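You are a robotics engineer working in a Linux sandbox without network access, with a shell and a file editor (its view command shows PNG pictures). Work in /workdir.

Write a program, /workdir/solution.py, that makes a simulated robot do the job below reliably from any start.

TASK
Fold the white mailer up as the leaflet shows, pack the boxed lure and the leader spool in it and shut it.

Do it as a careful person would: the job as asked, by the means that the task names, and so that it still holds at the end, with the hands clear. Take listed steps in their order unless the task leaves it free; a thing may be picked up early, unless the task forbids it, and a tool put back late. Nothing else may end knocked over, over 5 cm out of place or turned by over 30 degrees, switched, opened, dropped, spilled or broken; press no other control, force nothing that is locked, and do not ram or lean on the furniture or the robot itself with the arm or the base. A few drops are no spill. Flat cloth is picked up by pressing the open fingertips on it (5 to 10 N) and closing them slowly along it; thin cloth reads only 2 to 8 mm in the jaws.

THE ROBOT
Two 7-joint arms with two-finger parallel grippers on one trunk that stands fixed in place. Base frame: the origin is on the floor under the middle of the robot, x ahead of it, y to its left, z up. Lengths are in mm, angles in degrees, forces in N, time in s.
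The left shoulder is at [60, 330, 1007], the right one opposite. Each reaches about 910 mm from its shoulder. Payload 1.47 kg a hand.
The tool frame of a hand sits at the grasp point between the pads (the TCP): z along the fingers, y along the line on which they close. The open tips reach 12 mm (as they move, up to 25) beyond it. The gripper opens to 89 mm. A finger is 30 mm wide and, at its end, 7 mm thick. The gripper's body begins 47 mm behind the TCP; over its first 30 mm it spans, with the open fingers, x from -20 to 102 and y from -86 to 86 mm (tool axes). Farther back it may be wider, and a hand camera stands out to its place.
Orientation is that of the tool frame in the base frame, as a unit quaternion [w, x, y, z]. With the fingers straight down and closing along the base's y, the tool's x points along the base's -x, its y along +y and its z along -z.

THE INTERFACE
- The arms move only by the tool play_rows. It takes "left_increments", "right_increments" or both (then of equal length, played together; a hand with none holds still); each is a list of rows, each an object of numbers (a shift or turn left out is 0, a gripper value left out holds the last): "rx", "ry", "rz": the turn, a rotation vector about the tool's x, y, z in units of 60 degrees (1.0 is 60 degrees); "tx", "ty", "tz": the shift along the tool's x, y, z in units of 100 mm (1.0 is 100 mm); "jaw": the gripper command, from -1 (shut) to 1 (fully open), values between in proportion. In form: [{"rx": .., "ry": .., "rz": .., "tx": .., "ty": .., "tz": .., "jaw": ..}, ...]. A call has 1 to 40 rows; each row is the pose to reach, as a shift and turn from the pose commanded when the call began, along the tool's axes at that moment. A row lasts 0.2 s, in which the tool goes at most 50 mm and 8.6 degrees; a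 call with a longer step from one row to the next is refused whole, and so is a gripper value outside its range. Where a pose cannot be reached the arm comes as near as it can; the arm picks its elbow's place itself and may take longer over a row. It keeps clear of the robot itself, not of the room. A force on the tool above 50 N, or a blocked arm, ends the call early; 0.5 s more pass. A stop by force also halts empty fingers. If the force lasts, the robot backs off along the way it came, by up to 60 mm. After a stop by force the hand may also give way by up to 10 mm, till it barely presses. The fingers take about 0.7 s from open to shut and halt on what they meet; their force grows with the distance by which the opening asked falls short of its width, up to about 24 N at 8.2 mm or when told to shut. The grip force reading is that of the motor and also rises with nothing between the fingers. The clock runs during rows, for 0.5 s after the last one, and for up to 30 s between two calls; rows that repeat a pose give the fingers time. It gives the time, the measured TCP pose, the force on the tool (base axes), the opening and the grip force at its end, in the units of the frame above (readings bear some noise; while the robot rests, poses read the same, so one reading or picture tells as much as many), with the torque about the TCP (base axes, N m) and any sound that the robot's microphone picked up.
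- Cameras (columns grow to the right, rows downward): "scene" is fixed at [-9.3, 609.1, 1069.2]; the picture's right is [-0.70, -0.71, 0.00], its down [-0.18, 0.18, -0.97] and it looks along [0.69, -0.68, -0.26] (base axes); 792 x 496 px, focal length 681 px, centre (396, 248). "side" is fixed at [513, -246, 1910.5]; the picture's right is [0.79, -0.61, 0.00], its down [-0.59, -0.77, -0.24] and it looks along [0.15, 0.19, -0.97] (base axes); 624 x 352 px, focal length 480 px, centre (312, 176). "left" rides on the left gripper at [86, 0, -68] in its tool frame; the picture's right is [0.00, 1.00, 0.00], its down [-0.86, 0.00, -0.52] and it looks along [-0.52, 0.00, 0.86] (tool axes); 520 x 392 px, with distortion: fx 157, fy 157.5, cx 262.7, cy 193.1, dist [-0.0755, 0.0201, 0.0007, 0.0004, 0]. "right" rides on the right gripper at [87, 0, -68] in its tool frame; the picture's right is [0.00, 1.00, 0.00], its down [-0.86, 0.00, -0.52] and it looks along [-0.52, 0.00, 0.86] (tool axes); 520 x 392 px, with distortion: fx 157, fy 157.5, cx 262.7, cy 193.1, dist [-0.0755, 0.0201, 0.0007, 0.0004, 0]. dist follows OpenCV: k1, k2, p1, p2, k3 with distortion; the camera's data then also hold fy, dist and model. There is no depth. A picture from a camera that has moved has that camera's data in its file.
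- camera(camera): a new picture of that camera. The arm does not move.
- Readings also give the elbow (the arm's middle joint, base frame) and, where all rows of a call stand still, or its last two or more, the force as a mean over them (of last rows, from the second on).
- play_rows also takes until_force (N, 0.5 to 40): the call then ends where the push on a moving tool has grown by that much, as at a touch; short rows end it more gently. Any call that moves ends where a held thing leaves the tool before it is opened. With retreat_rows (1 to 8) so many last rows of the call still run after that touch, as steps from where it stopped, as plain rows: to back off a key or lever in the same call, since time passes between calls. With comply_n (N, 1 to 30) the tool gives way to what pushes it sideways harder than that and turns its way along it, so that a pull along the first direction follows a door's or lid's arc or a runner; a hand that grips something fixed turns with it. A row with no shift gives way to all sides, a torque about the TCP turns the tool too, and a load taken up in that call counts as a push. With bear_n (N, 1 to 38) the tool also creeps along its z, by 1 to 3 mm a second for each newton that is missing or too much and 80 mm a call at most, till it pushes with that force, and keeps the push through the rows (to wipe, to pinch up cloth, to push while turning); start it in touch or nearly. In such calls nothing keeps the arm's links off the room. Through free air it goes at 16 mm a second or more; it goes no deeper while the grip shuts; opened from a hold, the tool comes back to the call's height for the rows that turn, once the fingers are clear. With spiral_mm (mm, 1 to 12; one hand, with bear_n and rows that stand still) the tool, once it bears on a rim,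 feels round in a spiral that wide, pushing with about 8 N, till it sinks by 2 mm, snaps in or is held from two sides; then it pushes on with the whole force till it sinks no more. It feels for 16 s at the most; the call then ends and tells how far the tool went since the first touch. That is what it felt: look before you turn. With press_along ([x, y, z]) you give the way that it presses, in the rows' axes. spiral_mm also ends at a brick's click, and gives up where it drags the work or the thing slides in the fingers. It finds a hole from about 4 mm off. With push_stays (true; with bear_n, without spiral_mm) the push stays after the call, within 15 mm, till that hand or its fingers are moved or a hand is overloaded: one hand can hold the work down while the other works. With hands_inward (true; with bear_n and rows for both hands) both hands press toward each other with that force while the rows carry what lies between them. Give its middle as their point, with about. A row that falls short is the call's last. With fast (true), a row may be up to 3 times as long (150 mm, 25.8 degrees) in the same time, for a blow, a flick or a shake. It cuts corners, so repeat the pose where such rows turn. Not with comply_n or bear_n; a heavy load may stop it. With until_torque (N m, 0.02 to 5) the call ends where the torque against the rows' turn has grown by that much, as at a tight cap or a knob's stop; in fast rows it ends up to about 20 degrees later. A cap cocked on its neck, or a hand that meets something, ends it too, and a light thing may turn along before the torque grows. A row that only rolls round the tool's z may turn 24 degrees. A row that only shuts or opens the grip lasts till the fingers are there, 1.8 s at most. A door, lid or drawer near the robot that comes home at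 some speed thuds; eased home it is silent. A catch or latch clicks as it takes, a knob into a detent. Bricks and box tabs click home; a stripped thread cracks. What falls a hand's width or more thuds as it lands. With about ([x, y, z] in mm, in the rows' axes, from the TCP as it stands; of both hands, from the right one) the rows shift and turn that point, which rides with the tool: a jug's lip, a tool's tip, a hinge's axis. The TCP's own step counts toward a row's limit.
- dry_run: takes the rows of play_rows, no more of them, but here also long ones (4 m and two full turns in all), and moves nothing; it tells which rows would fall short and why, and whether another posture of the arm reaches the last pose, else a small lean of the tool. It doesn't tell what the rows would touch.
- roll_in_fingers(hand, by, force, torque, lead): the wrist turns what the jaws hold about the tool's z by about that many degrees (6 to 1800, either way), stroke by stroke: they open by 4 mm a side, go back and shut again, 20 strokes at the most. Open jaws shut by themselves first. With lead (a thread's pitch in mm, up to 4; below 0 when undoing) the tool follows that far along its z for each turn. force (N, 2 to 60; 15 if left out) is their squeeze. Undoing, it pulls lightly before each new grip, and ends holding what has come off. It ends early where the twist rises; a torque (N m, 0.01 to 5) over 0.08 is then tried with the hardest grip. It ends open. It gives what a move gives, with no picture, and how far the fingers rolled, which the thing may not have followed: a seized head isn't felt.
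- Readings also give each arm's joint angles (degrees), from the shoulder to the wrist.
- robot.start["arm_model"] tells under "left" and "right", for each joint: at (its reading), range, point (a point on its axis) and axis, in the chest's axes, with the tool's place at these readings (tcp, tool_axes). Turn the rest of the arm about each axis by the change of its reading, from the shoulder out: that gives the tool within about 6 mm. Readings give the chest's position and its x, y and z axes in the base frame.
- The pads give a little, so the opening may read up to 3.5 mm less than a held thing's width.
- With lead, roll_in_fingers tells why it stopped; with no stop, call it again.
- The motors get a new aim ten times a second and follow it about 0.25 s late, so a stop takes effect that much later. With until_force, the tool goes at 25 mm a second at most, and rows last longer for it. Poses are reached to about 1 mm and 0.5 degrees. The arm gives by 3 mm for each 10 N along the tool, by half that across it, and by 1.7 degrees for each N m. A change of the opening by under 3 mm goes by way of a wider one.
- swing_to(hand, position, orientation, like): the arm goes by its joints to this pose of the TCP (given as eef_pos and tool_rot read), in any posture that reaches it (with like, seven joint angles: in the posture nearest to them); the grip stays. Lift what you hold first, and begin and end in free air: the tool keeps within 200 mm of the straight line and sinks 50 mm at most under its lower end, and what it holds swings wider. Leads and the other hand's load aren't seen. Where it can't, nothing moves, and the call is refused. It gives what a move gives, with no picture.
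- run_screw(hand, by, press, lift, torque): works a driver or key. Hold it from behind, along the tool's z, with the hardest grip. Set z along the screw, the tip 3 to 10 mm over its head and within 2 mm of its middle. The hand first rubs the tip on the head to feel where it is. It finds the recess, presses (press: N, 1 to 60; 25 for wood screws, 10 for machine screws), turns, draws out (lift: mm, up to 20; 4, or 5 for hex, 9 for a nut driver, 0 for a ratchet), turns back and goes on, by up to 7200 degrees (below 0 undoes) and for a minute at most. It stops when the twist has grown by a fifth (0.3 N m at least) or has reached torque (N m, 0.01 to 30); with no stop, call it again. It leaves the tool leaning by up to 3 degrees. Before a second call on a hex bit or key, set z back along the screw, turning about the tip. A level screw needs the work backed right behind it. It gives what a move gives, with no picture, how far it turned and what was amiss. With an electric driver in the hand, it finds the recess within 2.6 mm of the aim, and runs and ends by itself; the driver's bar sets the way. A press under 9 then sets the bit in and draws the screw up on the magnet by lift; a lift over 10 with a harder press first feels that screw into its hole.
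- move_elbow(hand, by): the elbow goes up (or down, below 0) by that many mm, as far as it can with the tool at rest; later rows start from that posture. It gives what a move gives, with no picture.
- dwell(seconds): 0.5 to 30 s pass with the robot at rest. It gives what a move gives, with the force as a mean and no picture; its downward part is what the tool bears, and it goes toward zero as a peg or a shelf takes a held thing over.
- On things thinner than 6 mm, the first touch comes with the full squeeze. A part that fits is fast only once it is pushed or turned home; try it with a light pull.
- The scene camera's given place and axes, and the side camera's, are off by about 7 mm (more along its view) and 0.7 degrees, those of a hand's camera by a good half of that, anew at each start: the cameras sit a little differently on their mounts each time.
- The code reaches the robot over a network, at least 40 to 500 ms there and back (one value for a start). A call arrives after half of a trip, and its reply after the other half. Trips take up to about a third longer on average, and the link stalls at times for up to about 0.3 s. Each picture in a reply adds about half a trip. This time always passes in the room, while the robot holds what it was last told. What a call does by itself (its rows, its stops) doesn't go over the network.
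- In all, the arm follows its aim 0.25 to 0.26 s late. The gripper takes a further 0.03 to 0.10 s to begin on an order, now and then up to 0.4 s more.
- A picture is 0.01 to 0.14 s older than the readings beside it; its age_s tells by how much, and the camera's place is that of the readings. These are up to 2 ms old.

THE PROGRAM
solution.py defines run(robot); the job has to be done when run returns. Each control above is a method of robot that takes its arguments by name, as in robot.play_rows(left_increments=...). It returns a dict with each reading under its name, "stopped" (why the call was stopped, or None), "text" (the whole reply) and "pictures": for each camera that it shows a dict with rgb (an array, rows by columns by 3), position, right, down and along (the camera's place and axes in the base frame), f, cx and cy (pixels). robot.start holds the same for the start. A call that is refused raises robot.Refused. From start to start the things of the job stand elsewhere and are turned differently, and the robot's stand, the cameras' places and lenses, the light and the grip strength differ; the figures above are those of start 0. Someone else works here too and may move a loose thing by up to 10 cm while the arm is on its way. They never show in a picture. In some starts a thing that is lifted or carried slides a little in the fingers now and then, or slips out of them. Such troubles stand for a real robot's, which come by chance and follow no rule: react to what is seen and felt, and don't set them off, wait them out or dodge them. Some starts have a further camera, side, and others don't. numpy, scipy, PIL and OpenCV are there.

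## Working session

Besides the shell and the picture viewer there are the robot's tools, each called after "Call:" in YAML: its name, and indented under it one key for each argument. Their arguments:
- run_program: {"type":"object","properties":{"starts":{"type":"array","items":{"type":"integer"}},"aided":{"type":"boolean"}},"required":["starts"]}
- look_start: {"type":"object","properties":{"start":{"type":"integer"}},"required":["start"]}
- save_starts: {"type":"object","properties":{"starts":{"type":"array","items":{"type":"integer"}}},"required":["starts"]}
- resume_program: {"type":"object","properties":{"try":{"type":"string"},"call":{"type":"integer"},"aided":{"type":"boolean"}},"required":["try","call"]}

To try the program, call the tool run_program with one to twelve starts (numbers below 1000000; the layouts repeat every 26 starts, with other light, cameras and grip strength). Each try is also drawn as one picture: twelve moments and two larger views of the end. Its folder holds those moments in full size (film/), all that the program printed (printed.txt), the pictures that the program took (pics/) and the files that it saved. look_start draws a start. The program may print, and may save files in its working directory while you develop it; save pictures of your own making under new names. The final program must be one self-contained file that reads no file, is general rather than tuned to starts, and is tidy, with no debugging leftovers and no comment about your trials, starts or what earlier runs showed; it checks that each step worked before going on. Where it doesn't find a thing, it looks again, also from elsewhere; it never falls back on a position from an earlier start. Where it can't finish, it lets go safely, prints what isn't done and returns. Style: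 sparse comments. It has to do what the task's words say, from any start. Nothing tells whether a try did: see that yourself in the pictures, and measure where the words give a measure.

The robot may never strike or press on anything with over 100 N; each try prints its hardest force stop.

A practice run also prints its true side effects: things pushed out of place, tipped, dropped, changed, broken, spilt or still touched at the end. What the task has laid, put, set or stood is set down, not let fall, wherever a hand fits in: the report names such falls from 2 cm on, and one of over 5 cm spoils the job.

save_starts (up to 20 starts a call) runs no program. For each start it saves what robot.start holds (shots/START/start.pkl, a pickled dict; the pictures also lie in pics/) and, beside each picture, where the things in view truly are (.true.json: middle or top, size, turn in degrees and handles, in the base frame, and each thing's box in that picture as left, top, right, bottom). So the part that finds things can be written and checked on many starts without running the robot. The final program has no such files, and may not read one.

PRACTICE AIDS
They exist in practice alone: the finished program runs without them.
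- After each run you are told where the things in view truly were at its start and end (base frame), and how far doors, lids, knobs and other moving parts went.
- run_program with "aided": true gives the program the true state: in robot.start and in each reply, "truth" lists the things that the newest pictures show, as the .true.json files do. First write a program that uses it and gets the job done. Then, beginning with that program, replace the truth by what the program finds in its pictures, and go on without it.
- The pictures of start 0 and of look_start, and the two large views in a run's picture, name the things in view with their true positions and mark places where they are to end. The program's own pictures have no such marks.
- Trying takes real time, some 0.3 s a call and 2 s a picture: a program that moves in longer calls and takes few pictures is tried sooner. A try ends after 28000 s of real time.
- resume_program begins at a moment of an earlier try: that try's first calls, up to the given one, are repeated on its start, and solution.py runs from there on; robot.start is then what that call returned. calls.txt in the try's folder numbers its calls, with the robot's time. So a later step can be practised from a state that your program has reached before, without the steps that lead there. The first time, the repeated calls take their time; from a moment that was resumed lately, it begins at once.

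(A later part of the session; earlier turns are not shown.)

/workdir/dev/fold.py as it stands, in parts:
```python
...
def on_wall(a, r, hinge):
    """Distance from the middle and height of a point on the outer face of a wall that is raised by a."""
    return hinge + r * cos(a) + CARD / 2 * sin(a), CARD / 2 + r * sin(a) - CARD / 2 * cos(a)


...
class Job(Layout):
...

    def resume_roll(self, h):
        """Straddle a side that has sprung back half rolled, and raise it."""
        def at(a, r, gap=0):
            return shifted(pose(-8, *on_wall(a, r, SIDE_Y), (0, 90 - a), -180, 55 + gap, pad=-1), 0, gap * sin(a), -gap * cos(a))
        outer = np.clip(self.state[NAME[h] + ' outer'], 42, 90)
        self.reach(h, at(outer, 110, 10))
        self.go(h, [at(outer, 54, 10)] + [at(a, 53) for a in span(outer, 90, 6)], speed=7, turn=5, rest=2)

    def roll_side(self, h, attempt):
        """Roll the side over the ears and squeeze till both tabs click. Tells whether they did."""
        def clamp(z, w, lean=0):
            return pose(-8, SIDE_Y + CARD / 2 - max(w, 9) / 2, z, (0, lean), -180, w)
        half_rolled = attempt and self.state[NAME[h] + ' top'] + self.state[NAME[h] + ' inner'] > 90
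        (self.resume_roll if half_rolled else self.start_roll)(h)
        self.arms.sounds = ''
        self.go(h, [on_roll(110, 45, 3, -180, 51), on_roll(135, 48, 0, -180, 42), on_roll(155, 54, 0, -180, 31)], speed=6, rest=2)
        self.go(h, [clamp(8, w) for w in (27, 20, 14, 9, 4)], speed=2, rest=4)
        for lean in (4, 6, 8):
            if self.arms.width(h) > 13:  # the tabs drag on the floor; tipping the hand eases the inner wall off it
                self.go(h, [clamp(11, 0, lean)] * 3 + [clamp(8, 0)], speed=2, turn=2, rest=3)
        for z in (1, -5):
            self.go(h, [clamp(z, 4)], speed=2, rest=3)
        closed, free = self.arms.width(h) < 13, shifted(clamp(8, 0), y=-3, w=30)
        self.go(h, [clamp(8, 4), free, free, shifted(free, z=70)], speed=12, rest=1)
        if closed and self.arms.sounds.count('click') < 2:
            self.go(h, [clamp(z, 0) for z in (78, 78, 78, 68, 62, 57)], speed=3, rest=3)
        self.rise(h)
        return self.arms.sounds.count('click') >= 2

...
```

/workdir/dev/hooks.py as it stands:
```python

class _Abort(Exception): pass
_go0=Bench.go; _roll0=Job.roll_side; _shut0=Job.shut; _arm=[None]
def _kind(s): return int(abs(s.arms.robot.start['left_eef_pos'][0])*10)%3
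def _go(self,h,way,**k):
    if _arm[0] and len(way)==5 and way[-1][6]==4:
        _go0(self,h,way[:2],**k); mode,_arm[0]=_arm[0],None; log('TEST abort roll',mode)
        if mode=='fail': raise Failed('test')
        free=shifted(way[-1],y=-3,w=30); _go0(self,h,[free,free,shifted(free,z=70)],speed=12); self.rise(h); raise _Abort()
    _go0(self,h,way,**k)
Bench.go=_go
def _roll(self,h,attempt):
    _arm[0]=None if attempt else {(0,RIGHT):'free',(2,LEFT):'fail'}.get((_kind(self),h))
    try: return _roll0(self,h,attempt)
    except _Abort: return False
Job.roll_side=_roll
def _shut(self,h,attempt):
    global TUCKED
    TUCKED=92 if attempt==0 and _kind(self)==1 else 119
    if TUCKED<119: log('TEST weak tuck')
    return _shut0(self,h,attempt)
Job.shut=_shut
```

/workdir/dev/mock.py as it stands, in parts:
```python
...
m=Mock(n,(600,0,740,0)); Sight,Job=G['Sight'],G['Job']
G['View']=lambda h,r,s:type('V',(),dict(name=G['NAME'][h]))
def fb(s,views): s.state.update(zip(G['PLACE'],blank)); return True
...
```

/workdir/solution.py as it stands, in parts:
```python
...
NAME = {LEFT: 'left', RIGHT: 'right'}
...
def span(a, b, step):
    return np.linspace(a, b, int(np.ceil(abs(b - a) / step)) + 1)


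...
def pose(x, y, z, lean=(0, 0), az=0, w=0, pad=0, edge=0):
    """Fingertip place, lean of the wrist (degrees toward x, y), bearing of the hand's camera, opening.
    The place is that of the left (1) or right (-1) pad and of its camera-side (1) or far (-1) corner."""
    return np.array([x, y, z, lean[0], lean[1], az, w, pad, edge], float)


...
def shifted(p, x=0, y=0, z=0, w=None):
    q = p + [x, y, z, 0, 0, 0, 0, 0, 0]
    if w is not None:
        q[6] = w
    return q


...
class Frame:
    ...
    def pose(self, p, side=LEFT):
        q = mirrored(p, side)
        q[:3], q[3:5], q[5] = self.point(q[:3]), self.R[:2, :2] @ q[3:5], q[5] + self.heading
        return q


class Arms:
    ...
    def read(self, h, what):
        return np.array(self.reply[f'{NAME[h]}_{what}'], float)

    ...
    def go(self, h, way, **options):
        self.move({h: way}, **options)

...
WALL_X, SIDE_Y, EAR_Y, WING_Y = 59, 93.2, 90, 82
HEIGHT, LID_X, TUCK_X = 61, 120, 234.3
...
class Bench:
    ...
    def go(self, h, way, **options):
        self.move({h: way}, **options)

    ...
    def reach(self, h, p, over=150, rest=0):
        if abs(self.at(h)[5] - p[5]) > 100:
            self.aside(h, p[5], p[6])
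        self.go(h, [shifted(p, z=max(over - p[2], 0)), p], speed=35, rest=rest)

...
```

```bash
cd /workdir/dev; sed -i "s/dict(name=G\['NAME'\]\[h\])/dict(name=G['NAME'][h],at=np.zeros(3))/" mock.py; ROLL=1 python3 mock.py 0 2>&1 | grep -E "roll|Error|error|Stopped|rows|shut\." | head -20;  python3 mock.py 0 2>&1 | grep -E "roll|Error|error|Stopped|rows|shut\." | head -20
```

```text
aside:4<reach:2<resume_roll:5: l.tip-F=-0 l.link-F=-0
reach:3<resume_roll:5<roll_side:5: l.tip-F=-0 l.link-F=-0 r.j7=-35
resume_roll:6<roll_side:5<make_side:7: r.j7=-37 l.tip-F=-0 l.link-F=-0
roll_side:7<make_side:7: l.tip-F=-0 l.link-F=-0 r.tip-rfe=-1 r.link-ri=-1 r.tip-rbe=-1 r.link-rfe=1 r.tip-ro=2
roll_side:8<make_side:7: l.tip-F=-0 l.link-F=-0 r.tip-rfe=-1 r.link-rfe=-1 r.tip-rbe=-1 r.tip-ro=-1 r.link-ri=-1 r.link-rbe=2 r.body-ri=-1
roll_side:13<make_side:7: l.tip-F=-0 l.link-F=-0 r.tip-rfe=-1 r.link-rfe=-1 r.tip-rbe=2 r.link-rbe=0 r.tip-ro=-1 r.link-rt=2 r.link-ri=-1 r.body-ri=-1
roll_side:13<make_side:7: l.tip-F=-0 l.link-F=-0 r.tip-rfe=-1 r.link-rfe=-1 r.tip-rbe=2 r.link-rbe=-0 r.link-ro=1 r.tip-ro=-1 r.link-rt=0 r.link-ri=-1 r.body-ri=-1 r.tip-table=-5
roll_side:15<make_side:7: l.tip-F=-0 l.link-F=-0 r.tip-rfe=-1 r.link-rfe=-1 r.tip-rbe=-1 r.link-rbe=0 r.tip-ro=-1 r.link-rt=2 r.link-ri=-1 r.body-ri=-1
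roll_side:17<make_side:7: l.tip-F=-0 l.link-F=-0 r.tip-rfe=1 r.link-ri=3
rise:4<roll_side:18<make_side:7: l.tip-F=-0 l.link-F=-0
aside:4<reach:2<resume_roll:5: r.tip-F=-0 r.link-F=-0
reach:3<resume_roll:5<roll_side:5: r.tip-F=-0 r.link-F=-0 l.j7=-36
resume_roll:6<roll_side:5<make_side:7: l.j7=-38 r.tip-F=-0 r.link-F=-0
roll_side:7<make_side:7: l.tip-lfe=-1 l.link-li=-1 r.tip-F=-0 r.link-F=-0 l.tip-lbe=-1 l.link-lfe=1 l.tip-lo=2
roll_side:8<make_side:7: l.tip-lfe=-1 l.link-lfe=-1 l.tip-lbe=-1 l.tip-lo=-1 l.link-li=-1 r.tip-F=-0 r.link-F=-0 l.link-lbe=2 l.body-li=-1
roll_side:13<make_side:7: l.tip-lfe=-1 l.link-lfe=-1 l.tip-lbe=2 l.link-lbe=0 l.tip-lo=-1 l.link-lt=2 l.link-li=-1 l.body-li=-1 r.tip-F=-0 r.link-F=-0
roll_side:13<make_side:7: l.tip-lfe=-1 l.link-lfe=-1 l.tip-lbe=2 l.link-lbe=-0 l.link-lo=1 l.tip-lo=-1 l.link-lt=0 l.link-li=-1 l.body-li=-1 r.tip-F=-0 r.link-F=-0 l.tip-table=-5
roll_side:15<make_side:7: l.tip-lfe=-1 l.link-lfe=-1 l.tip-lbe=-1 l.link-lbe=0 l.tip-lo=-1 l.link-lt=2 l.link-li=-1 l.body-li=-1 r.tip-F=-0 r.link-F=-0
roll_side:17<make_side:7: r.tip-F=-0 r.link-F=-0 l.tip-lfe=1 l.link-li=3
rise:4<roll_side:18<make_side:7: r.tip-F=-0 r.link-F=-0
aside:4<reach:2<start_roll:4: l.link-F=-0 l.tip-F=-0
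reach:3<start_roll:4<roll_side:5: l.link-F=-0 l.tip-F=-0
start_roll:5<roll_side:5<make_side:7: l.link-F=-0 l.tip-F=-0
start_roll:8<roll_side:5<make_side:7: l.link-F=-0 l.tip-F=-0 r.tip-F=3
start_roll:8<roll_side:5<make_side:7: l.link-F=-0 l.tip-F=-0
start_roll:8<roll_side:5<make_side:7: l.link-F=-0 l.tip-F=-0 r.j7=12
start_roll:8<roll_side:5<make_side:7: l.link-F=-0 l.tip-F=-0
roll_side:7<make_side:7: l.link-F=-0 l.tip-F=-0
roll_side:8<make_side:7: l.link-F=-0 l.tip-F=-0
roll_side:13<make_side:7: l.link-F=-0 l.tip-F=-0
roll_side:13<make_side:7: l.link-F=-0 l.tip-F=-0 r.tip-table=-5
roll_side:15<make_side:7: l.link-F=-0 l.tip-F=-0
roll_side:17<make_side:7: l.link-F=-0 l.tip-F=-0
rise:4<roll_side:18<make_side:7: l.link-F=-0 l.tip-F=-0
aside:4<reach:2<start_roll:4: r.link-F=-0 r.tip-F=-0
reach:3<start_roll:4<roll_side:5: r.link-F=-0 r.tip-F=-0
start_roll:5<roll_side:5<make_side:7: r.link-F=-0 r.tip-F=-0
start_roll:8<roll_side:5<make_side:7: l.tip-F=3 r.link-F=-0 r.tip-F=-0
start_roll:8<roll_side:5<make_side:7: r.link-F=-0 r.tip-F=-0
start_roll:8<roll_side:5<make_side:7: r.link-F=-0 r.tip-F=-0 l.j7=10
```

```bash
cd /workdir/dev; python3 - <<'E'
s=open('fold.py').read()
a=s.index("    def resume_roll("); b=s.index("    def roll_side(")
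s=s[:a]+'''    def resume_roll(self, h):
        """Straddle a side that has sprung back half rolled, and raise it with the outer pad."""
        def at(a, gap=0, w=78):
            y, z = on_wall(a, HEIGHT, SIDE_Y)
            return pose(-8, y + gap, z - 6, (0, 6), -180, w, pad=-1)
        outer = np.clip(self.state[NAME[h] + ' outer'] - 5, 35, 90)
        self.reach(h, shifted(at(outer, 12), z=50))
        self.go(h, [at(outer, 12)] + [at(a) for a in span(outer, 90, 6)] + [at(90, w=52)], speed=7, rest=2)

'''+s[b:]
open('fold.py','w').write(s)
E
./mk dbg.py;  ROLL=1 python3 mock.py 0 2>&1 | grep -E "resume_roll|Error|error|Stopped|rows|shut\." | head -20; ./mk dbg.py hooks.py; python3 -c "import ast;ast.parse(open('/workdir/solution.py').read())"
```

```text
aside:4<reach:2<resume_roll:6: l.tip-F=-0 l.link-F=-0
reach:3<resume_roll:6<roll_side:5: l.tip-F=-0 l.link-F=-0 r.j7=12
resume_roll:7<roll_side:5<make_side:7: r.j7=11 l.tip-F=-0 l.link-F=-0 HANDS=30
aside:4<reach:2<resume_roll:6: r.tip-F=-0 r.link-F=-0
reach:3<resume_roll:6<roll_side:5: r.tip-F=-0 r.link-F=-0 l.j7=10
resume_roll:7<roll_side:5<make_side:7: l.j7=9 r.tip-F=-0 r.link-F=-0
The mailer is folded, packed and shut.
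rows 2402 calls 286
```

Call:
run_program:
  starts: [228,211,229,234,240,243,244,249,251,258,241,245]
  aided: true

```text
start 228: the program ran to its end; ended at 983 s after 343 calls; force stops 0; side effects: none; picture: runs/059_start228/film.png
truly, at the start (base frame, mm): white mailer middle [611.0, -12.0, 741.0], turned 61.0 degrees; boxed lure middle [760.0, 393.0, 749.0], turned -82.0 degrees; white mailer inside top [608.0, -10.0, 743.0], turned 61.0 degrees; leader spool middle [702.0, -333.0, 748.0], turned 72.0 degrees
truly, at the end (base frame, mm): white mailer middle [547.0, 10.0, 741.0], turned -90.0 degrees; boxed lure middle [579.0, 8.0, 752.0], turned -91.0 degrees; white mailer inside top [551.0, 10.0, 743.0], turned -90.0 degrees; leader spool middle [525.0, 10.0, 751.0], turned 113.0 degrees; white mailer right wall top middle [547.0, -81.0, 803.0], turned to 81.1 degrees (shut 90.0, open 0.0); white mailer left wall top middle [547.0, 100.0, 803.0], turned to 79.5 degrees (shut 90.0, open 0.0); white mailer right outer wall middle [547.0, -84.0, 772.0], turned to 89.6 degrees (shut 90.0, open 0.0); white mailer left outer wall middle [547.0, 103.0, 772.0], turned to 89.6 degrees (shut 90.0, open 0.0); white mailer right lid wing middle [547.0, -68.0, 778.0], turned to 102.1 degrees (shut 90.0, open 0.0); white mailer right inner wall middle [547.0, -77.0, 774.0], turned to 98.2 degrees (shut 90.0, open 0.0); white mailer left inner wall middle [547.0, 96.0, 774.0], turned to 99.7 degrees (shut 90.0, open 0.0); white mailer left lid wing middle [547.0, 87.0, 778.0], turned to 102.0 degrees (shut 90.0, open 0.0); white mailer right front ear middle [514.0, -80.0, 771.0], turned to 89.5 degrees (shut 90.0, open 0.0); white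 mailer left front ear middle [514.0, 100.0, 771.0], turned to 89.5 degrees (shut 90.0, open 0.0); white mailer left back ear middle [579.0, 100.0, 770.0], turned to 89.5 degrees (shut 90.0, open 0.0); white mailer right back ear middle [579.0, -81.0, 770.0], turned to 89.5 degrees (shut 90.0, open 0.0)
truly, parts that move: white mailer right lid wing turns from 90 (shut) to 0 (open) degrees: 0 at the start, 0 to 172 on the way, 102.1 at the end; white mailer right back ear turns from 90 (shut) to 0 (open) degrees: 0 at the start, -75.3 to 145 on the way, 89.5 at the end; white mailer lid turns from 90 (shut) to 0 (open) degrees: -0 at the start, -6.3 to 91.1 on the way, 91 at the end; white mailer tuck flap turns from 90 (shut) to 0 (open) degrees: -0 at the start, -0.2 to 112.9 on the way, 88.5 at the end; white mailer back wall turns from 90 (shut) to 0 (open) degrees: -0 at the start, -0 to 161.5 on the way, 91.3 at the end; white mailer right wall top turns from 90 (shut) to 0 (open) degrees: 0 at the start, -0.7 to 92.8 on the way, 81.1 at the end; white mailer right outer wall turns from 90 (shut) to 0 (open) degrees: -0 at the start, -0 to 90.4 on the way, 89.6 at the end; white mailer right inner wall turns from 90 (shut) to 0 (open) degrees: 0 at the start, -0.5 to 108.8 on the way, 98.2 at the end
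backing off: test
The mailer is folded, packed and shut.

start 211: the program ran to its end; ended at 905 s after 349 calls; force stops 0; side effects: none; picture: runs/059_start211/film.png
truly, at the start (base frame, mm): white mailer middle [685.0, 36.0, 741.0], turned 87.0 degrees; boxed lure middle [873.0, 406.0, 749.0], turned -95.0 degrees; white mailer inside top [681.0, 36.0, 743.0], turned 87.0 degrees; leader spool middle [724.0, -275.0, 748.0], turned -3.0 degrees
truly, at the end (base frame, mm): white mailer middle [554.0, 10.0, 741.0], turned -90.0 degrees; boxed lure middle [587.0, 9.0, 752.0], turned -92.0 degrees; white mailer inside top [558.0, 10.0, 743.0], turned -90.0 degrees; leader spool middle [533.0, 10.0, 751.0], turned 37.0 degrees; white mailer right wall top middle [554.0, -80.0, 803.0], turned to 80.8 degrees (shut 90.0, open 0.0); white mailer left wall top middle [555.0, 100.0, 803.0], turned to 80.3 degrees (shut 90.0, open 0.0); white mailer right outer wall middle [554.0, -83.0, 772.0], turned to 89.6 degrees (shut 90.0, open 0.0); white mailer left outer wall middle [555.0, 104.0, 772.0], turned to 89.6 degrees (shut 90.0, open 0.0); white mailer right lid wing middle [554.0, -67.0, 778.0], turned to 101.8 degrees (shut 90.0, open 0.0); white mailer right inner wall middle [554.0, -76.0, 774.0], turned to 98.4 degrees (shut 90.0, open 0.0); white mailer left lid wing middle [555.0, 88.0, 778.0], turned to 101.6 degrees (shut 90.0, open 0.0); white mailer left inner wall middle [555.0, 97.0, 774.0], turned to 98.9 degrees (shut 90.0, open 0.0); white mailer right front ear middle [521.0, -80.0, 771.0], turned to 89.5 degrees (shut 90.0, open 0.0); white mailer left front ear middle [522.0, 101.0, 771.0], turned to 89.5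 degrees (shut 90.0, open 0.0); white mailer right back ear middle [586.0, -80.0, 770.0], turned to 89.5 degrees (shut 90.0, open 0.0); white mailer left back ear middle [587.0, 100.0, 770.0], turned to 89.5 degrees (shut 90.0, open 0.0)
truly, parts that move: white mailer right lid wing turns from 90 (shut) to 0 (open) degrees: 0 at the start, 0 to 172 on the way, 101.8 at the end; white mailer right back ear turns from 90 (shut) to 0 (open) degrees: 0 at the start, -74.1 to 144.1 on the way, 89.5 at the end; white mailer lid turns from 90 (shut) to 0 (open) degrees: -0 at the start, -4.5 to 91.1 on the way, 91 at the end; white mailer right inner wall turns from 90 (shut) to 0 (open) degrees: 0 at the start, -1.1 to 109.4 on the way, 98.4 at the end; white mailer right wall top turns from 90 (shut) to 0 (open) degrees: 0 at the start, -0.7 to 96.6 on the way, 80.8 at the end; white mailer tuck flap turns from 90 (shut) to 0 (open) degrees: -0 at the start, -0 to 112.5 on the way, 88.5 at the end; white mailer right outer wall turns from 90 (shut) to 0 (open) degrees: -0 at the start, -0.1 to 90.4 on the way, 89.6 at the end; white mailer back wall turns from 90 (shut) to 0 (open) degrees: -0 at the start, -0.2 to 161.2 on the way, 91.3 at the end
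The mailer is folded, packed and shut.

start 229: the program ran to its end; ended at 557 s after 220 calls; force stops 0; side effects: none; picture: runs/059_start229/film.png
truly, at the start (base frame, mm): white mailer middle [614.0, 71.0, 741.0], turned 152.0 degrees; boxed lure middle [586.0, 310.0, 749.0], turned -177.0 degrees; white mailer inside top [612.0, 68.0, 743.0], turned 152.0 degrees; leader spool middle [736.0, -167.0, 748.0], turned 101.0 degrees; white mailer right inner wall middle [445.0, 161.0, 741.0], turned to -0.0 degrees (shut 90.0, open 0.0); white mailer right wall top middle [474.0, 145.0, 741.0], turned to -0.0 degrees (shut 90.0, open 0.0); white mailer right front ear middle [553.0, 204.0, 741.0], turned to -0.0 degrees (shut 90.0, open 0.0); white mailer right outer wall middle [504.0, 129.0, 741.0], turned to -0.0 degrees (shut 90.0, open 0.0); white mailer right back ear middle [470.0, 48.0, 741.0], turned to -0.0 degrees (shut 90.0, open 0.0); white mailer front wall middle [656.0, 150.0, 741.0], turned to 0.0 degrees (shut 90.0, open 0.0); white mailer back wall middle [572.0, -8.0, 741.0], turned to -0.0 degrees (shut 90.0, open 0.0); white mailer right lid wing middle [438.0, -37.0, 741.0], turned to -0.0 degrees (shut 90.0, open 0.0)
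truly, at the end (base frame, mm): white mailer middle [592.0, 5.0, 741.0], turned -90.0 degrees; boxed lure middle [588.0, 335.0, 749.0], turned -174.0 degrees; white mailer inside top [596.0, 5.0, 743.0], turned -90.0 degrees; leader spool middle [690.0, -286.0, 748.0], turned 101.0 degrees; white mailer left front ear middle [524.0, 121.0, 769.0], turned to -2.8 degrees (shut 90.0, open 0.0); white mailer right wall top middle [591.0, -128.0, 791.0], turned to 31.1 degrees (shut 90.0, open 0.0); white mailer right inner wall middle [592.0, -104.0, 811.0], turned to 66.6 degrees (shut 90.0, open 0.0); white mailer right front ear middle [549.0, -91.0, 777.0], turned to 76.8 degrees (shut 90.0, open 0.0); white mailer left inner wall middle [593.0, 196.0, 742.0], turned to -0.0 degrees (shut 90.0, open 0.0); white mailer left lid wing middle [663.0, 109.0, 860.0], turned to 0.1 degrees (shut 90.0, open 0.0); white mailer right lid wing middle [662.0, -100.0, 860.0], turned to 0.2 degrees (shut 90.0, open 0.0); white mailer right outer wall middle [592.0, -108.0, 765.0], turned to 49.5 degrees (shut 90.0, open 0.0); white mailer left wall top middle [593.0, 163.0, 742.0], turned to 0.1 degrees (shut 90.0, open 0.0); white mailer left outer wall middle [593.0, 129.0, 742.0], turned to 0.4 degrees (shut 90.0, open 0.0); white mailer right back ear middle [628.0, -89.0, 773.0], turned to 82.0 degrees (shut 90.0, open 0.0); white mailer front wall middle [525.0, 5.0, 771.0], turned to 74.0 degrees (shut 90.0, open 0.0)
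truly, parts that move: white mailer right inner wall turns from 90 (shut) to 0 (open) degrees: -0 at the start, -1.1 to 118.9 on the way, 66.6 at the end; white mailer right wall top turns from 90 (shut) to 0 (open) degrees: -0 at the start, -0.8 to 94.4 on the way, 31.1 at the end; white mailer right front ear turns from 90 (shut) to 0 (open) degrees: -0 at the start, -16.5 to 147.8 on the way, 76.8 at the end; white mailer right outer wall turns from 90 (shut) to 0 (open) degrees: -0 at the start, -0.1 to 90.4 on the way, 49.5 at the end; white mailer right back ear turns from 90 (shut) to 0 (open) degrees: -0 at the start, -74.4 to 144.2 on the way, 82 at the end; white mailer front wall turns from 90 (shut) to 0 (open) degrees: 0 at the start, -0.1 to 142.6 on the way, 74 at the end; white mailer back wall turns from 90 (shut) to 0 (open) degrees: -0 at the start, -0 to 161.3 on the way, 84.5 at the end; white mailer right lid wing turns from 90 (shut) to 0 (open) degrees: -0 at the start, -0 to 0.4 on the way, 0.2 at the end
Stopped: the right outer will not stay folded. Not done: fold the right side, fold the left side, pack the boxed lure, pack the leader spool, shut the lid.

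start 234: the program ran to its end; ended at 878 s after 375 calls; force stops 1, the hardest at 50 N; side effects: none; picture: runs/059_start234/film.png
truly, at the start (base frame, mm): white mailer middle [568.0, 0.0, 741.0], turned -65.0 degrees; boxed lure middle [649.0, 284.0, 749.0], turned 15.0 degrees; white mailer inside top [572.0, 2.0, 743.0], turned -65.0 degrees; leader spool middle [753.0, -236.0, 748.0], turned 122.0 degrees; white mailer left inner wall middle [488.0, 174.0, 741.0], turned to 0.0 degrees (shut 90.0, open 0.0); white mailer left wall top middle [502.0, 143.0, 741.0], turned to 0.0 degrees (shut 90.0, open 0.0); white mailer left outer wall middle [516.0, 113.0, 741.0], turned to -0.0 degrees (shut 90.0, open 0.0); white mailer left back ear middle [599.0, 142.0, 741.0], turned to 0.0 degrees (shut 90.0, open 0.0); white mailer left front ear middle [439.0, 69.0, 741.0], turned to -0.0 degrees (shut 90.0, open 0.0); white mailer left lid wing middle [686.0, 170.0, 741.0], turned to 0.0 degrees (shut 90.0, open 0.0); white mailer back wall middle [649.0, 38.0, 741.0], turned to -0.0 degrees (shut 90.0, open 0.0); white mailer front wall middle [487.0, -37.0, 741.0], turned to 0.0 degrees (shut 90.0, open 0.0); white mailer lid middle [729.0, 74.0, 741.0], turned to -0.0 degrees (shut 90.0, open 0.0)
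truly, at the end (base frame, mm): white mailer middle [596.0, -4.0, 741.0], turned -79.0 degrees; boxed lure middle [629.0, 2.0, 752.0], turned 101.0 degrees; white mailer inside top [600.0, -3.0, 743.0], turned -79.0 degrees; leader spool middle [571.0, -9.0, 751.0], turned 174.0 degrees; white mailer left wall top middle [578.0, 85.0, 803.0], turned to 81.8 degrees (shut 90.0, open 0.0); white mailer left lid wing middle [577.0, 72.0, 815.0], turned to 101.3 degrees (shut 90.0, open 0.0); white mailer tuck flap middle [531.0, -17.0, 862.0], turned to 37.2 degrees (shut 90.0, open 0.0); white mailer right lid wing middle [608.0, -80.0, 815.0], turned to 101.6 degrees (shut 90.0, open 0.0); white mailer left front ear middle [546.0, 78.0, 770.0], turned to 89.6 degrees (shut 90.0, open 0.0); white mailer right wall top middle [614.0, -92.0, 803.0], turned to 80.5 degrees (shut 90.0, open 0.0); white mailer right front ear middle [582.0, -98.0, 770.0], turned to 89.5 degrees (shut 90.0, open 0.0); white mailer left outer wall middle [577.0, 88.0, 772.0], turned to 89.9 degrees (shut 90.0, open 0.0); white mailer left inner wall middle [579.0, 81.0, 773.0], turned to 97.4 degrees (shut 90.0, open 0.0); white mailer right outer wall middle [614.0, -95.0, 772.0], turned to 89.6 degrees (shut 90.0, open 0.0); white mailer left back ear middle [610.0, 91.0, 770.0], turned to 89.6 degrees (shut 90.0, open 0.0); white mailer right inner wall middle [613.0, -88.0, 774.0], turned to 98.7 degrees (shut 90.0, open 0.0)
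truly, parts that move: white mailer left inner wall turns from 90 (shut) to 0 (open) degrees: 0 at the start, -0.7 to 109.5 on the way, 97.4 at the end; white mailer left wall top turns from 90 (shut) to 0 (open) degrees: 0 at the start, 0 to 92.1 on the way, 81.8 at the end; white mailer left outer wall turns from 90 (shut) to 0 (open) degrees: -0 at the start, -0 to 90.4 on the way, 89.9 at the end; white mailer left back ear turns from 90 (shut) to 0 (open) degrees: 0 at the start, -74.5 to 145.1 on the way, 89.6 at the end; white mailer left front ear turns from 90 (shut) to 0 (open) degrees: -0 at the start, -16 to 150.2 on the way, 89.6 at the end; white mailer left lid wing turns from 90 (shut) to 0 (open) degrees: 0 at the start, -0.3 to 172 on the way, 101.3 at the end; white mailer back wall turns from 90 (shut) to 0 (open) degrees: -0 at the start, -0 to 161.3 on the way, 91.3 at the end; white mailer front wall turns from 90 (shut) to 0 (open) degrees: 0 at the start, 0 to 142.4 on the way, 91.1 at the end
backing off: stopped in row 6 (left hand): the force on the tool passed its limit at 50 N (the readings are from after the stop); the commanded pose is now the measured one
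Stopped: the lid will not stay folded. Not done: shut the lid.

start 240: the program ran to its end; ended at 634 s after 242 calls; force stops 0; side effects: none; picture: runs/059_start240/film.png
truly, at the start (base frame, mm): white mailer middle [580.0, 48.0, 741.0], turned -107.0 degrees; boxed lure middle [741.0, 325.0, 749.0], turned -150.0 degrees; white mailer inside top [583.0, 46.0, 743.0], turned -107.0 degrees; leader spool middle [647.0, -311.0, 748.0], turned 83.0 degrees; white mailer right inner wall middle [522.0, -135.0, 741.0], turned to 0.0 degrees (shut 90.0, open 0.0); white mailer right wall top middle [532.0, -103.0, 741.0], turned to 0.0 degrees (shut 90.0, open 0.0); white mailer right front ear middle [461.0, -37.0, 741.0], turned to -0.0 degrees (shut 90.0, open 0.0); white mailer right outer wall middle [542.0, -71.0, 741.0], turned to -0.0 degrees (shut 90.0, open 0.0); white mailer right back ear middle [629.0, -90.0, 741.0], turned to 0.0 degrees (shut 90.0, open 0.0); white mailer front wall middle [494.0, 74.0, 741.0], turned to 0.0 degrees (shut 90.0, open 0.0); white mailer right lid wing middle [718.0, -106.0, 741.0], turned to 0.0 degrees (shut 90.0, open 0.0); white mailer back wall middle [665.0, 21.0, 741.0], turned to -0.0 degrees (shut 90.0, open 0.0)
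truly, at the end (base frame, mm): white mailer middle [590.0, 11.0, 741.0], turned -90.0 degrees; boxed lure middle [741.0, 325.0, 749.0], turned -150.0 degrees; white mailer inside top [594.0, 11.0, 743.0], turned -90.0 degrees; leader spool middle [647.0, -311.0, 748.0], turned 83.0 degrees; white mailer left wall top middle [591.0, 144.0, 791.0], turned to 36.6 degrees (shut 90.0, open 0.0); white mailer left inner wall middle [591.0, 118.0, 809.0], turned to 64.6 degrees (shut 90.0, open 0.0); white mailer left front ear middle [558.0, 102.0, 771.0], turned to 86.4 degrees (shut 90.0, open 0.0); white mailer left lid wing middle [657.0, 115.0, 861.0], turned to 0.3 degrees (shut 90.0, open 0.0); white mailer left outer wall middle [591.0, 124.0, 765.0], turned to 49.2 degrees (shut 90.0, open 0.0); white mailer right wall top middle [590.0, -79.0, 803.0], turned to 80.4 degrees (shut 90.0, open 0.0); white mailer right lid wing middle [657.0, -94.0, 861.0], turned to 0.0 degrees (shut 90.0, open 0.0); white mailer right front ear middle [557.0, -79.0, 771.0], turned to 89.5 degrees (shut 90.0, open 0.0); white mailer right outer wall middle [590.0, -83.0, 772.0], turned to 89.6 degrees (shut 90.0, open 0.0); white mailer left back ear middle [626.0, 104.0, 772.0], turned to 83.2 degrees (shut 90.0, open 0.0); white mailer right inner wall middle [590.0, -76.0, 774.0], turned to 98.8 degrees (shut 90.0, open 0.0); white mailer right back ear middle [625.0, -79.0, 772.0], turned to 89.5 degrees (shut 90.0, open 0.0)
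truly, parts that move: white mailer right inner wall turns from 90 (shut) to 0 (open) degrees: 0 at the start, -0.2 to 109 on the way, 98.8 at the end; white mailer right wall top turns from 90 (shut) to 0 (open) degrees: 0 at the start, -0.7 to 92.9 on the way, 80.4 at the end; white mailer right front ear turns from 90 (shut) to 0 (open) degrees: -0 at the start, -16.4 to 146.7 on the way, 89.5 at the end; white mailer right outer wall turns from 90 (shut) to 0 (open) degrees: -0 at the start, -0 to 90.4 on the way, 89.6 at the end; white mailer right back ear turns from 90 (shut) to 0 (open) degrees: 0 at the start, -74.7 to 146.9 on the way, 89.5 at the end; white mailer front wall turns from 90 (shut) to 0 (open) degrees: 0 at the start, 0 to 142.5 on the way, 89.7 at the end; white mailer right lid wing turns from 90 (shut) to 0 (open) degrees: 0 at the start, 0 to 0 on the way, 0 at the end; white mailer back wall turns from 90 (shut) to 0 (open) degrees: -0 at the start, -0 to 161.4 on the way, 85.9 at the end
backing off: test
Stopped: the left outer will not stay folded. Not done: fold the left side, pack the boxed lure, pack the leader spool, shut the lid.

start 243: the program ran to its end; ended at 715 s after 242 calls; force stops 0; side effects: none; picture: runs/059_start243/film.png
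truly, at the start (base frame, mm): white mailer middle [535.0, -35.0, 741.0], turned -82.0 degrees; boxed lure middle [816.0, 393.0, 749.0], turned 71.0 degrees; white mailer inside top [539.0, -34.0, 743.0], turned -82.0 degrees; leader spool middle [712.0, -311.0, 748.0], turned 57.0 degrees; white mailer right inner wall middle [562.0, -224.0, 741.0], turned to 0.0 degrees (shut 90.0, open 0.0); white mailer right wall top middle [558.0, -191.0, 741.0], turned to 0.0 degrees (shut 90.0, open 0.0); white mailer right outer wall middle [553.0, -158.0, 741.0], turned to -0.0 degrees (shut 90.0, open 0.0); white mailer right back ear middle [639.0, -137.0, 741.0], turned to 0.0 degrees (shut 90.0, open 0.0); white mailer right front ear middle [464.0, -162.0, 741.0], turned to -0.0 degrees (shut 90.0, open 0.0); white mailer right lid wing middle [727.0, -113.0, 741.0], turned to 0.0 degrees (shut 90.0, open 0.0); white mailer back wall middle [624.0, -22.0, 741.0], turned to -0.0 degrees (shut 90.0, open 0.0); white mailer front wall middle [447.0, -47.0, 741.0], turned to 0.0 degrees (shut 90.0, open 0.0); white mailer lid middle [711.0, -10.0, 741.0], turned to -0.0 degrees (shut 90.0, open 0.0); teal t-shirt middle [819.0, 605.0, 751.0]; white mailer tuck flap middle [794.0, 2.0, 741.0], turned to -0.0 degrees (shut 90.0, open 0.0); white mailer left outer wall middle [518.0, 88.0, 741.0], turned to -0.0 degrees (shut 90.0, open 0.0)
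truly, at the end (base frame, mm): white mailer middle [588.0, 9.0, 741.0], turned -90.0 degrees; boxed lure middle [691.0, 393.0, 749.0], turned 70.0 degrees; white mailer inside top [592.0, 9.0, 743.0], turned -90.0 degrees; leader spool middle [712.0, -311.0, 748.0], turned 57.0 degrees; white mailer left inner wall middle [588.0, 117.0, 811.0], turned to 66.3 degrees (shut 90.0, open 0.0); white mailer left wall top middle [588.0, 142.0, 792.0], turned to 31.8 degrees (shut 90.0, open 0.0); white mailer left lid wing middle [654.0, 113.0, 861.0], turned to 0.2 degrees (shut 90.0, open 0.0); white mailer left front ear middle [555.0, 100.0, 771.0], turned to 86.5 degrees (shut 90.0, open 0.0); white mailer left outer wall middle [588.0, 122.0, 765.0], turned to 49.7 degrees (shut 90.0, open 0.0); white mailer right wall top middle [588.0, -82.0, 803.0], turned to 79.9 degrees (shut 90.0, open 0.0); white mailer right lid wing middle [654.0, -96.0, 861.0], turned to 0.0 degrees (shut 90.0, open 0.0); white mailer right front ear middle [555.0, -82.0, 771.0], turned to 89.5 degrees (shut 90.0, open 0.0); white mailer right outer wall middle [588.0, -85.0, 772.0], turned to 89.6 degrees (shut 90.0, open 0.0); white mailer left back ear middle [622.0, 101.0, 772.0], turned to 83.7 degrees (shut 90.0, open 0.0); white mailer right inner wall middle [588.0, -78.0, 774.0], turned to 99.3 degrees (shut 90.0, open 0.0); white mailer right back ear middle [623.0, -81.0, 772.0], turned to 89.5 degrees (shut 90.0, open 0.0)
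truly, parts that move: white mailer right inner wall turns from 90 (shut) to 0 (open) degrees: 0 at the start, 0 to 109.8 on the way, 99.3 at the end; white mailer right wall top turns from 90 (shut) to 0 (open) degrees: 0 at the start, -0.7 to 92 on the way, 79.9 at the end; white mailer right outer wall turns from 90 (shut) to 0 (open) degrees: -0 at the start, -0 to 90.4 on the way, 89.6 at the end; white mailer right back ear turns from 90 (shut) to 0 (open) degrees: 0 at the start, -75.5 to 145.6 on the way, 89.5 at the end; white mailer right front ear turns from 90 (shut) to 0 (open) degrees: -0 at the start, -15.9 to 150.1 on the way, 89.5 at the end; white mailer right lid wing turns from 90 (shut) to 0 (open) degrees: 0 at the start, 0 to 0 on the way, 0 at the end; white mailer back wall turns from 90 (shut) to 0 (open) degrees: -0 at the start, -0 to 161.6 on the way, 86.4 at the end; white mailer front wall turns from 90 (shut) to 0 (open) degrees: 0 at the start, 0 to 142.4 on the way, 89.8 at the end
backing off: test
Stopped: the left outer will not stay folded. Not done: fold the left side, pack the boxed lure, pack the leader spool, shut the lid.

start 244: the program ran to its end; ended at 652 s after 248 calls; force stops 0; side effects: none; picture: runs/059_start244/film.png
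truly, at the start (base frame, mm): white mailer middle [557.0, 112.0, 741.0], turned -108.0 degrees; boxed lure middle [791.0, 503.0, 749.0], turned 161.0 degrees; white mailer inside top [560.0, 111.0, 743.0], turned -108.0 degrees; leader spool middle [790.0, -108.0, 748.0], turned 36.0 degrees
truly, at the end (base frame, mm): white mailer middle [588.0, 19.0, 741.0], turned -95.0 degrees; boxed lure middle [677.0, 468.0, 749.0], turned 161.0 degrees; white mailer inside top [592.0, 19.0, 743.0], turned -95.0 degrees; leader spool middle [682.0, -281.0, 748.0], turned 36.0 degrees; white mailer left inner wall middle [603.0, 184.0, 798.0], turned to 43.9 degrees (shut 90.0, open 0.0); white mailer left front ear middle [563.0, 117.0, 772.0], turned to 77.9 degrees (shut 90.0, open 0.0); white mailer left wall top middle [602.0, 170.0, 768.0], turned to 1.6 degrees (shut 90.0, open 0.0); white mailer left lid wing middle [666.0, 117.0, 861.0], turned to 0.3 degrees (shut 90.0, open 0.0); white mailer right lid wing middle [647.0, -91.0, 861.0], turned to 0.0 degrees (shut 90.0, open 0.0); white mailer left outer wall middle [599.0, 140.0, 754.0], turned to 24.3 degrees (shut 90.0, open 0.0); white mailer right wall top middle [580.0, -71.0, 803.0], turned to 80.8 degrees (shut 90.0, open 0.0); white mailer right front ear middle [546.0, -68.0, 772.0], turned to 89.5 degrees (shut 90.0, open 0.0); white mailer left back ear middle [633.0, 112.0, 773.0], turned to 74.4 degrees (shut 90.0, open 0.0); white mailer right outer wall middle [579.0, -74.0, 772.0], turned to 89.6 degrees (shut 90.0, open 0.0); white mailer right inner wall middle [580.0, -67.0, 774.0], turned to 98.4 degrees (shut 90.0, open 0.0); white mailer front wall middle [528.0, 25.0, 772.0], turned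 to 87.6 degrees (shut 90.0, open 0.0)
truly, parts that move: white mailer left front ear turns from 90 (shut) to 0 (open) degrees: -0 at the start, -14.5 to 147.5 on the way, 77.9 at the end; white mailer front wall turns from 90 (shut) to 0 (open) degrees: 0 at the start, 0 to 141.9 on the way, 87.6 at the end; white mailer left outer wall turns from 90 (shut) to 0 (open) degrees: -0 at the start, -0 to 90.4 on the way, 24.3 at the end; white mailer left wall top turns from 90 (shut) to 0 (open) degrees: 0 at the start, -15 to 91.6 on the way, 1.6 at the end; white mailer left inner wall turns from 90 (shut) to 0 (open) degrees: 0 at the start, -1 to 130.8 on the way, 43.9 at the end; white mailer left back ear turns from 90 (shut) to 0 (open) degrees: 0 at the start, -75.7 to 142.4 on the way, 74.4 at the end; white mailer back wall turns from 90 (shut) to 0 (open) degrees: -0 at the start, -0 to 161.7 on the way, 85.7 at the end; white mailer right front ear turns from 90 (shut) to 0 (open) degrees: -0 at the start, -14.5 to 149.3 on the way, 89.5 at the end
backing off: test
Stopped: the mailer cannot be made out. Not done: fold the left side, pack the boxed lure, pack the leader spool, shut the lid.

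start 249: the program ran to its end; ended at 480 s after 187 calls; force stops 0; side effects: none; picture: runs/059_start249/film.png
truly, at the start (base frame, mm): white mailer middle [608.0, 117.0, 741.0], turned -75.0 degrees; boxed lure middle [673.0, 495.0, 749.0], turned -123.0 degrees; white mailer inside top [611.0, 118.0, 743.0], turned -75.0 degrees; leader spool middle [739.0, -189.0, 748.0], turned 8.0 degrees; white mailer left inner wall middle [557.0, 302.0, 741.0], turned to 0.0 degrees (shut 90.0, open 0.0); white mailer left wall top middle [566.0, 269.0, 741.0], turned to 0.0 degrees (shut 90.0, open 0.0); white mailer left outer wall middle [575.0, 237.0, 741.0], turned to -0.0 degrees (shut 90.0, open 0.0); white mailer left front ear middle [492.0, 206.0, 741.0], turned to -0.0 degrees (shut 90.0, open 0.0); white mailer left back ear middle [662.0, 252.0, 741.0], turned to 0.0 degrees (shut 90.0, open 0.0); white mailer left lid wing middle [752.0, 265.0, 741.0], turned to 0.0 degrees (shut 90.0, open 0.0); white mailer front wall middle [521.0, 94.0, 741.0], turned to 0.0 degrees (shut 90.0, open 0.0)
truly, at the end (base frame, mm): white mailer middle [594.0, 11.0, 741.0], turned -91.0 degrees; boxed lure middle [673.0, 495.0, 749.0], turned -123.0 degrees; white mailer inside top [598.0, 11.0, 743.0], turned -91.0 degrees; leader spool middle [688.0, -271.0, 748.0], turned 8.0 degrees; white mailer left front ear middle [527.0, 127.0, 769.0], turned to -1.8 degrees (shut 90.0, open 0.0); white mailer right wall top middle [592.0, -123.0, 791.0], turned to 32.4 degrees (shut 90.0, open 0.0); white mailer right inner wall middle [593.0, -98.0, 810.0], turned to 67.7 degrees (shut 90.0, open 0.0); white mailer right front ear middle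 [551.0, -84.0, 777.0], turned to 79.8 degrees (shut 90.0, open 0.0); white mailer left inner wall middle [596.0, 202.0, 743.0], turned to 0.1 degrees (shut 90.0, open 0.0); white mailer left lid wing middle [668.0, 114.0, 860.0], turned to 0.3 degrees (shut 90.0, open 0.0); white mailer right lid wing middle [666.0, -95.0, 860.0], turned to 0.0 degrees (shut 90.0, open 0.0); white mailer left wall top middle [596.0, 168.0, 742.0], turned to 0.2 degrees (shut 90.0, open 0.0); white mailer right outer wall middle [593.0, -103.0, 765.0], turned to 49.2 degrees (shut 90.0, open 0.0); white mailer left outer wall middle [595.0, 135.0, 742.0], turned to 0.6 degrees (shut 90.0, open 0.0); white mailer right back ear middle [630.0, -84.0, 774.0], turned to 80.9 degrees (shut 90.0, open 0.0); white mailer front wall middle [527.0, 11.0, 771.0], turned to 73.8 degrees (shut 90.0, open 0.0)
truly, parts that move: white mailer left inner wall turns from 90 (shut) to 0 (open) degrees: 0 at the start, 0 to 0.1 on the way, 0.1 at the end; white mailer left wall top turns from 90 (shut) to 0 (open) degrees: 0 at the start, 0 to 0.2 on the way, 0.2 at the end; white mailer left outer wall turns from 90 (shut) to 0 (open) degrees: -0 at the start, -0 to 1.4 on the way, 0.6 at the end; white mailer left front ear turns from 90 (shut) to 0 (open) degrees: -0 at the start, -15.7 to -0 on the way, -1.8 at the end; white mailer left back ear turns from 90 (shut) to 0 (open) degrees: 0 at the start, -74.9 to 0.2 on the way, -38.2 at the end; white mailer left lid wing turns from 90 (shut) to 0 (open) degrees: 0 at the start, -0.8 to 7.8 on the way, 0.3 at the end; white mailer front wall turns from 90 (shut) to 0 (open) degrees: 0 at the start, 0 to 142.4 on the way, 73.8 at the end; white mailer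 back wall turns from 90 (shut) to 0 (open) degrees: -0 at the start, -0 to 161.4 on the way, 83.3 at the end
Stopped: the right outer will not stay folded. Not done: fold the right side, fold the left side, pack the boxed lure, pack the leader spool, shut the lid.

start 251: the program ran to its end; ended at 852 s after 319 calls; force stops 0; side effects: none; picture: runs/059_start251/film.png
truly, at the start (base frame, mm): white mailer middle [583.0, -17.0, 741.0], turned -93.0 degrees; boxed lure middle [781.0, 210.0, 749.0], turned -99.0 degrees; white mailer inside top [587.0, -17.0, 743.0], turned -93.0 degrees; leader spool middle [683.0, -345.0, 748.0], turned 49.0 degrees
truly, at the end (base frame, mm): white mailer middle [544.0, 9.0, 741.0], turned -90.0 degrees; boxed lure middle [577.0, 9.0, 752.0], turned -90.0 degrees; white mailer inside top [548.0, 9.0, 743.0], turned -90.0 degrees; leader spool middle [521.0, 9.0, 751.0], turned 89.0 degrees; white mailer right wall top middle [545.0, -81.0, 803.0], turned to 81.3 degrees (shut 90.0, open 0.0); white mailer left wall top middle [544.0, 100.0, 803.0], turned to 80.5 degrees (shut 90.0, open 0.0); white mailer right outer wall middle [545.0, -84.0, 772.0], turned to 89.6 degrees (shut 90.0, open 0.0); white mailer left outer wall middle [544.0, 103.0, 772.0], turned to 89.6 degrees (shut 90.0, open 0.0); white mailer right lid wing middle [545.0, -68.0, 778.0], turned to 101.9 degrees (shut 90.0, open 0.0); white mailer right inner wall middle [545.0, -77.0, 774.0], turned to 98.0 degrees (shut 90.0, open 0.0); white mailer left inner wall middle [544.0, 96.0, 774.0], turned to 98.8 degrees (shut 90.0, open 0.0); white mailer left lid wing middle [544.0, 86.0, 778.0], turned to 102.9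 degrees (shut 90.0, open 0.0); white mailer right front ear middle [511.0, -81.0, 771.0], turned to 89.5 degrees (shut 90.0, open 0.0); white mailer right back ear middle [577.0, -81.0, 770.0], turned to 89.5 degrees (shut 90.0, open 0.0); white mailer left front ear middle [511.0, 99.0, 771.0], turned to 89.5 degrees (shut 90.0, open 0.0); white mailer left back ear middle [576.0, 100.0, 770.0], turned to 89.5 degrees (shut 90.0, open 0.0)
truly, parts that move: white mailer left inner wall turns from 90 (shut) to 0 (open) degrees: 0 at the start, -0.8 to 108.8 on the way, 98.8 at the end; white mailer left front ear turns from 90 (shut) to 0 (open) degrees: -0 at the start, -16.9 to 149.9 on the way, 89.5 at the end; white mailer left wall top turns from 90 (shut) to 0 (open) degrees: 0 at the start, 0 to 95.1 on the way, 80.5 at the end; white mailer left outer wall turns from 90 (shut) to 0 (open) degrees: -0 at the start, -0 to 90.4 on the way, 89.6 at the end; white mailer left back ear turns from 90 (shut) to 0 (open) degrees: 0 at the start, -76 to 143.4 on the way, 89.5 at the end; white mailer front wall turns from 90 (shut) to 0 (open) degrees: 0 at the start, 0 to 142.8 on the way, 89.1 at the end; white mailer back wall turns from 90 (shut) to 0 (open) degrees: -0 at the start, -0 to 161.7 on the way, 91.3 at the end; white mailer left lid wing turns from 90 (shut) to 0 (open) degrees: 0 at the start, -0.3 to 172 on the way, 102.9 at the end
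The mailer is folded, packed and shut.

start 258: the program ran to its end; ended at 969 s after 336 calls; force stops 0; side effects: none; picture: runs/059_start258/film.png
truly, at the start (base frame, mm): white mailer middle [595.0, 76.0, 741.0], turned -110.0 degrees; boxed lure middle [843.0, 331.0, 749.0], turned -83.0 degrees; white mailer inside top [599.0, 75.0, 743.0], turned -110.0 degrees; leader spool middle [661.0, -277.0, 748.0], turned 81.0 degrees; white mailer right inner wall middle [529.0, -103.0, 741.0], turned to 0.0 degrees (shut 90.0, open 0.0); white mailer right wall top middle [541.0, -72.0, 741.0], turned to 0.0 degrees (shut 90.0, open 0.0); white mailer right front ear middle [472.0, -3.0, 741.0], turned to -0.0 degrees (shut 90.0, open 0.0); white mailer right outer wall middle [552.0, -40.0, 741.0], turned to -0.0 degrees (shut 90.0, open 0.0); white mailer left front ear middle [552.0, 216.0, 741.0], turned to -0.0 degrees (shut 90.0, open 0.0); white mailer front wall middle [511.0, 107.0, 741.0], turned to 0.0 degrees (shut 90.0, open 0.0); white mailer right back ear middle [638.0, -63.0, 741.0], turned to 0.0 degrees (shut 90.0, open 0.0); white mailer left outer wall middle [637.0, 193.0, 741.0], turned to -0.0 degrees (shut 90.0, open 0.0); white mailer left wall top middle [649.0, 225.0, 741.0], turned to 0.0 degrees (shut 90.0, open 0.0); white mailer left inner wall middle [660.0, 256.0, 741.0], turned to 0.0 degrees (shut 90.0, open 0.0); white mailer right lid wing middle [726.0, -83.0, 741.0], turned to 0.0 degrees (shut 90.0, open 0.0)
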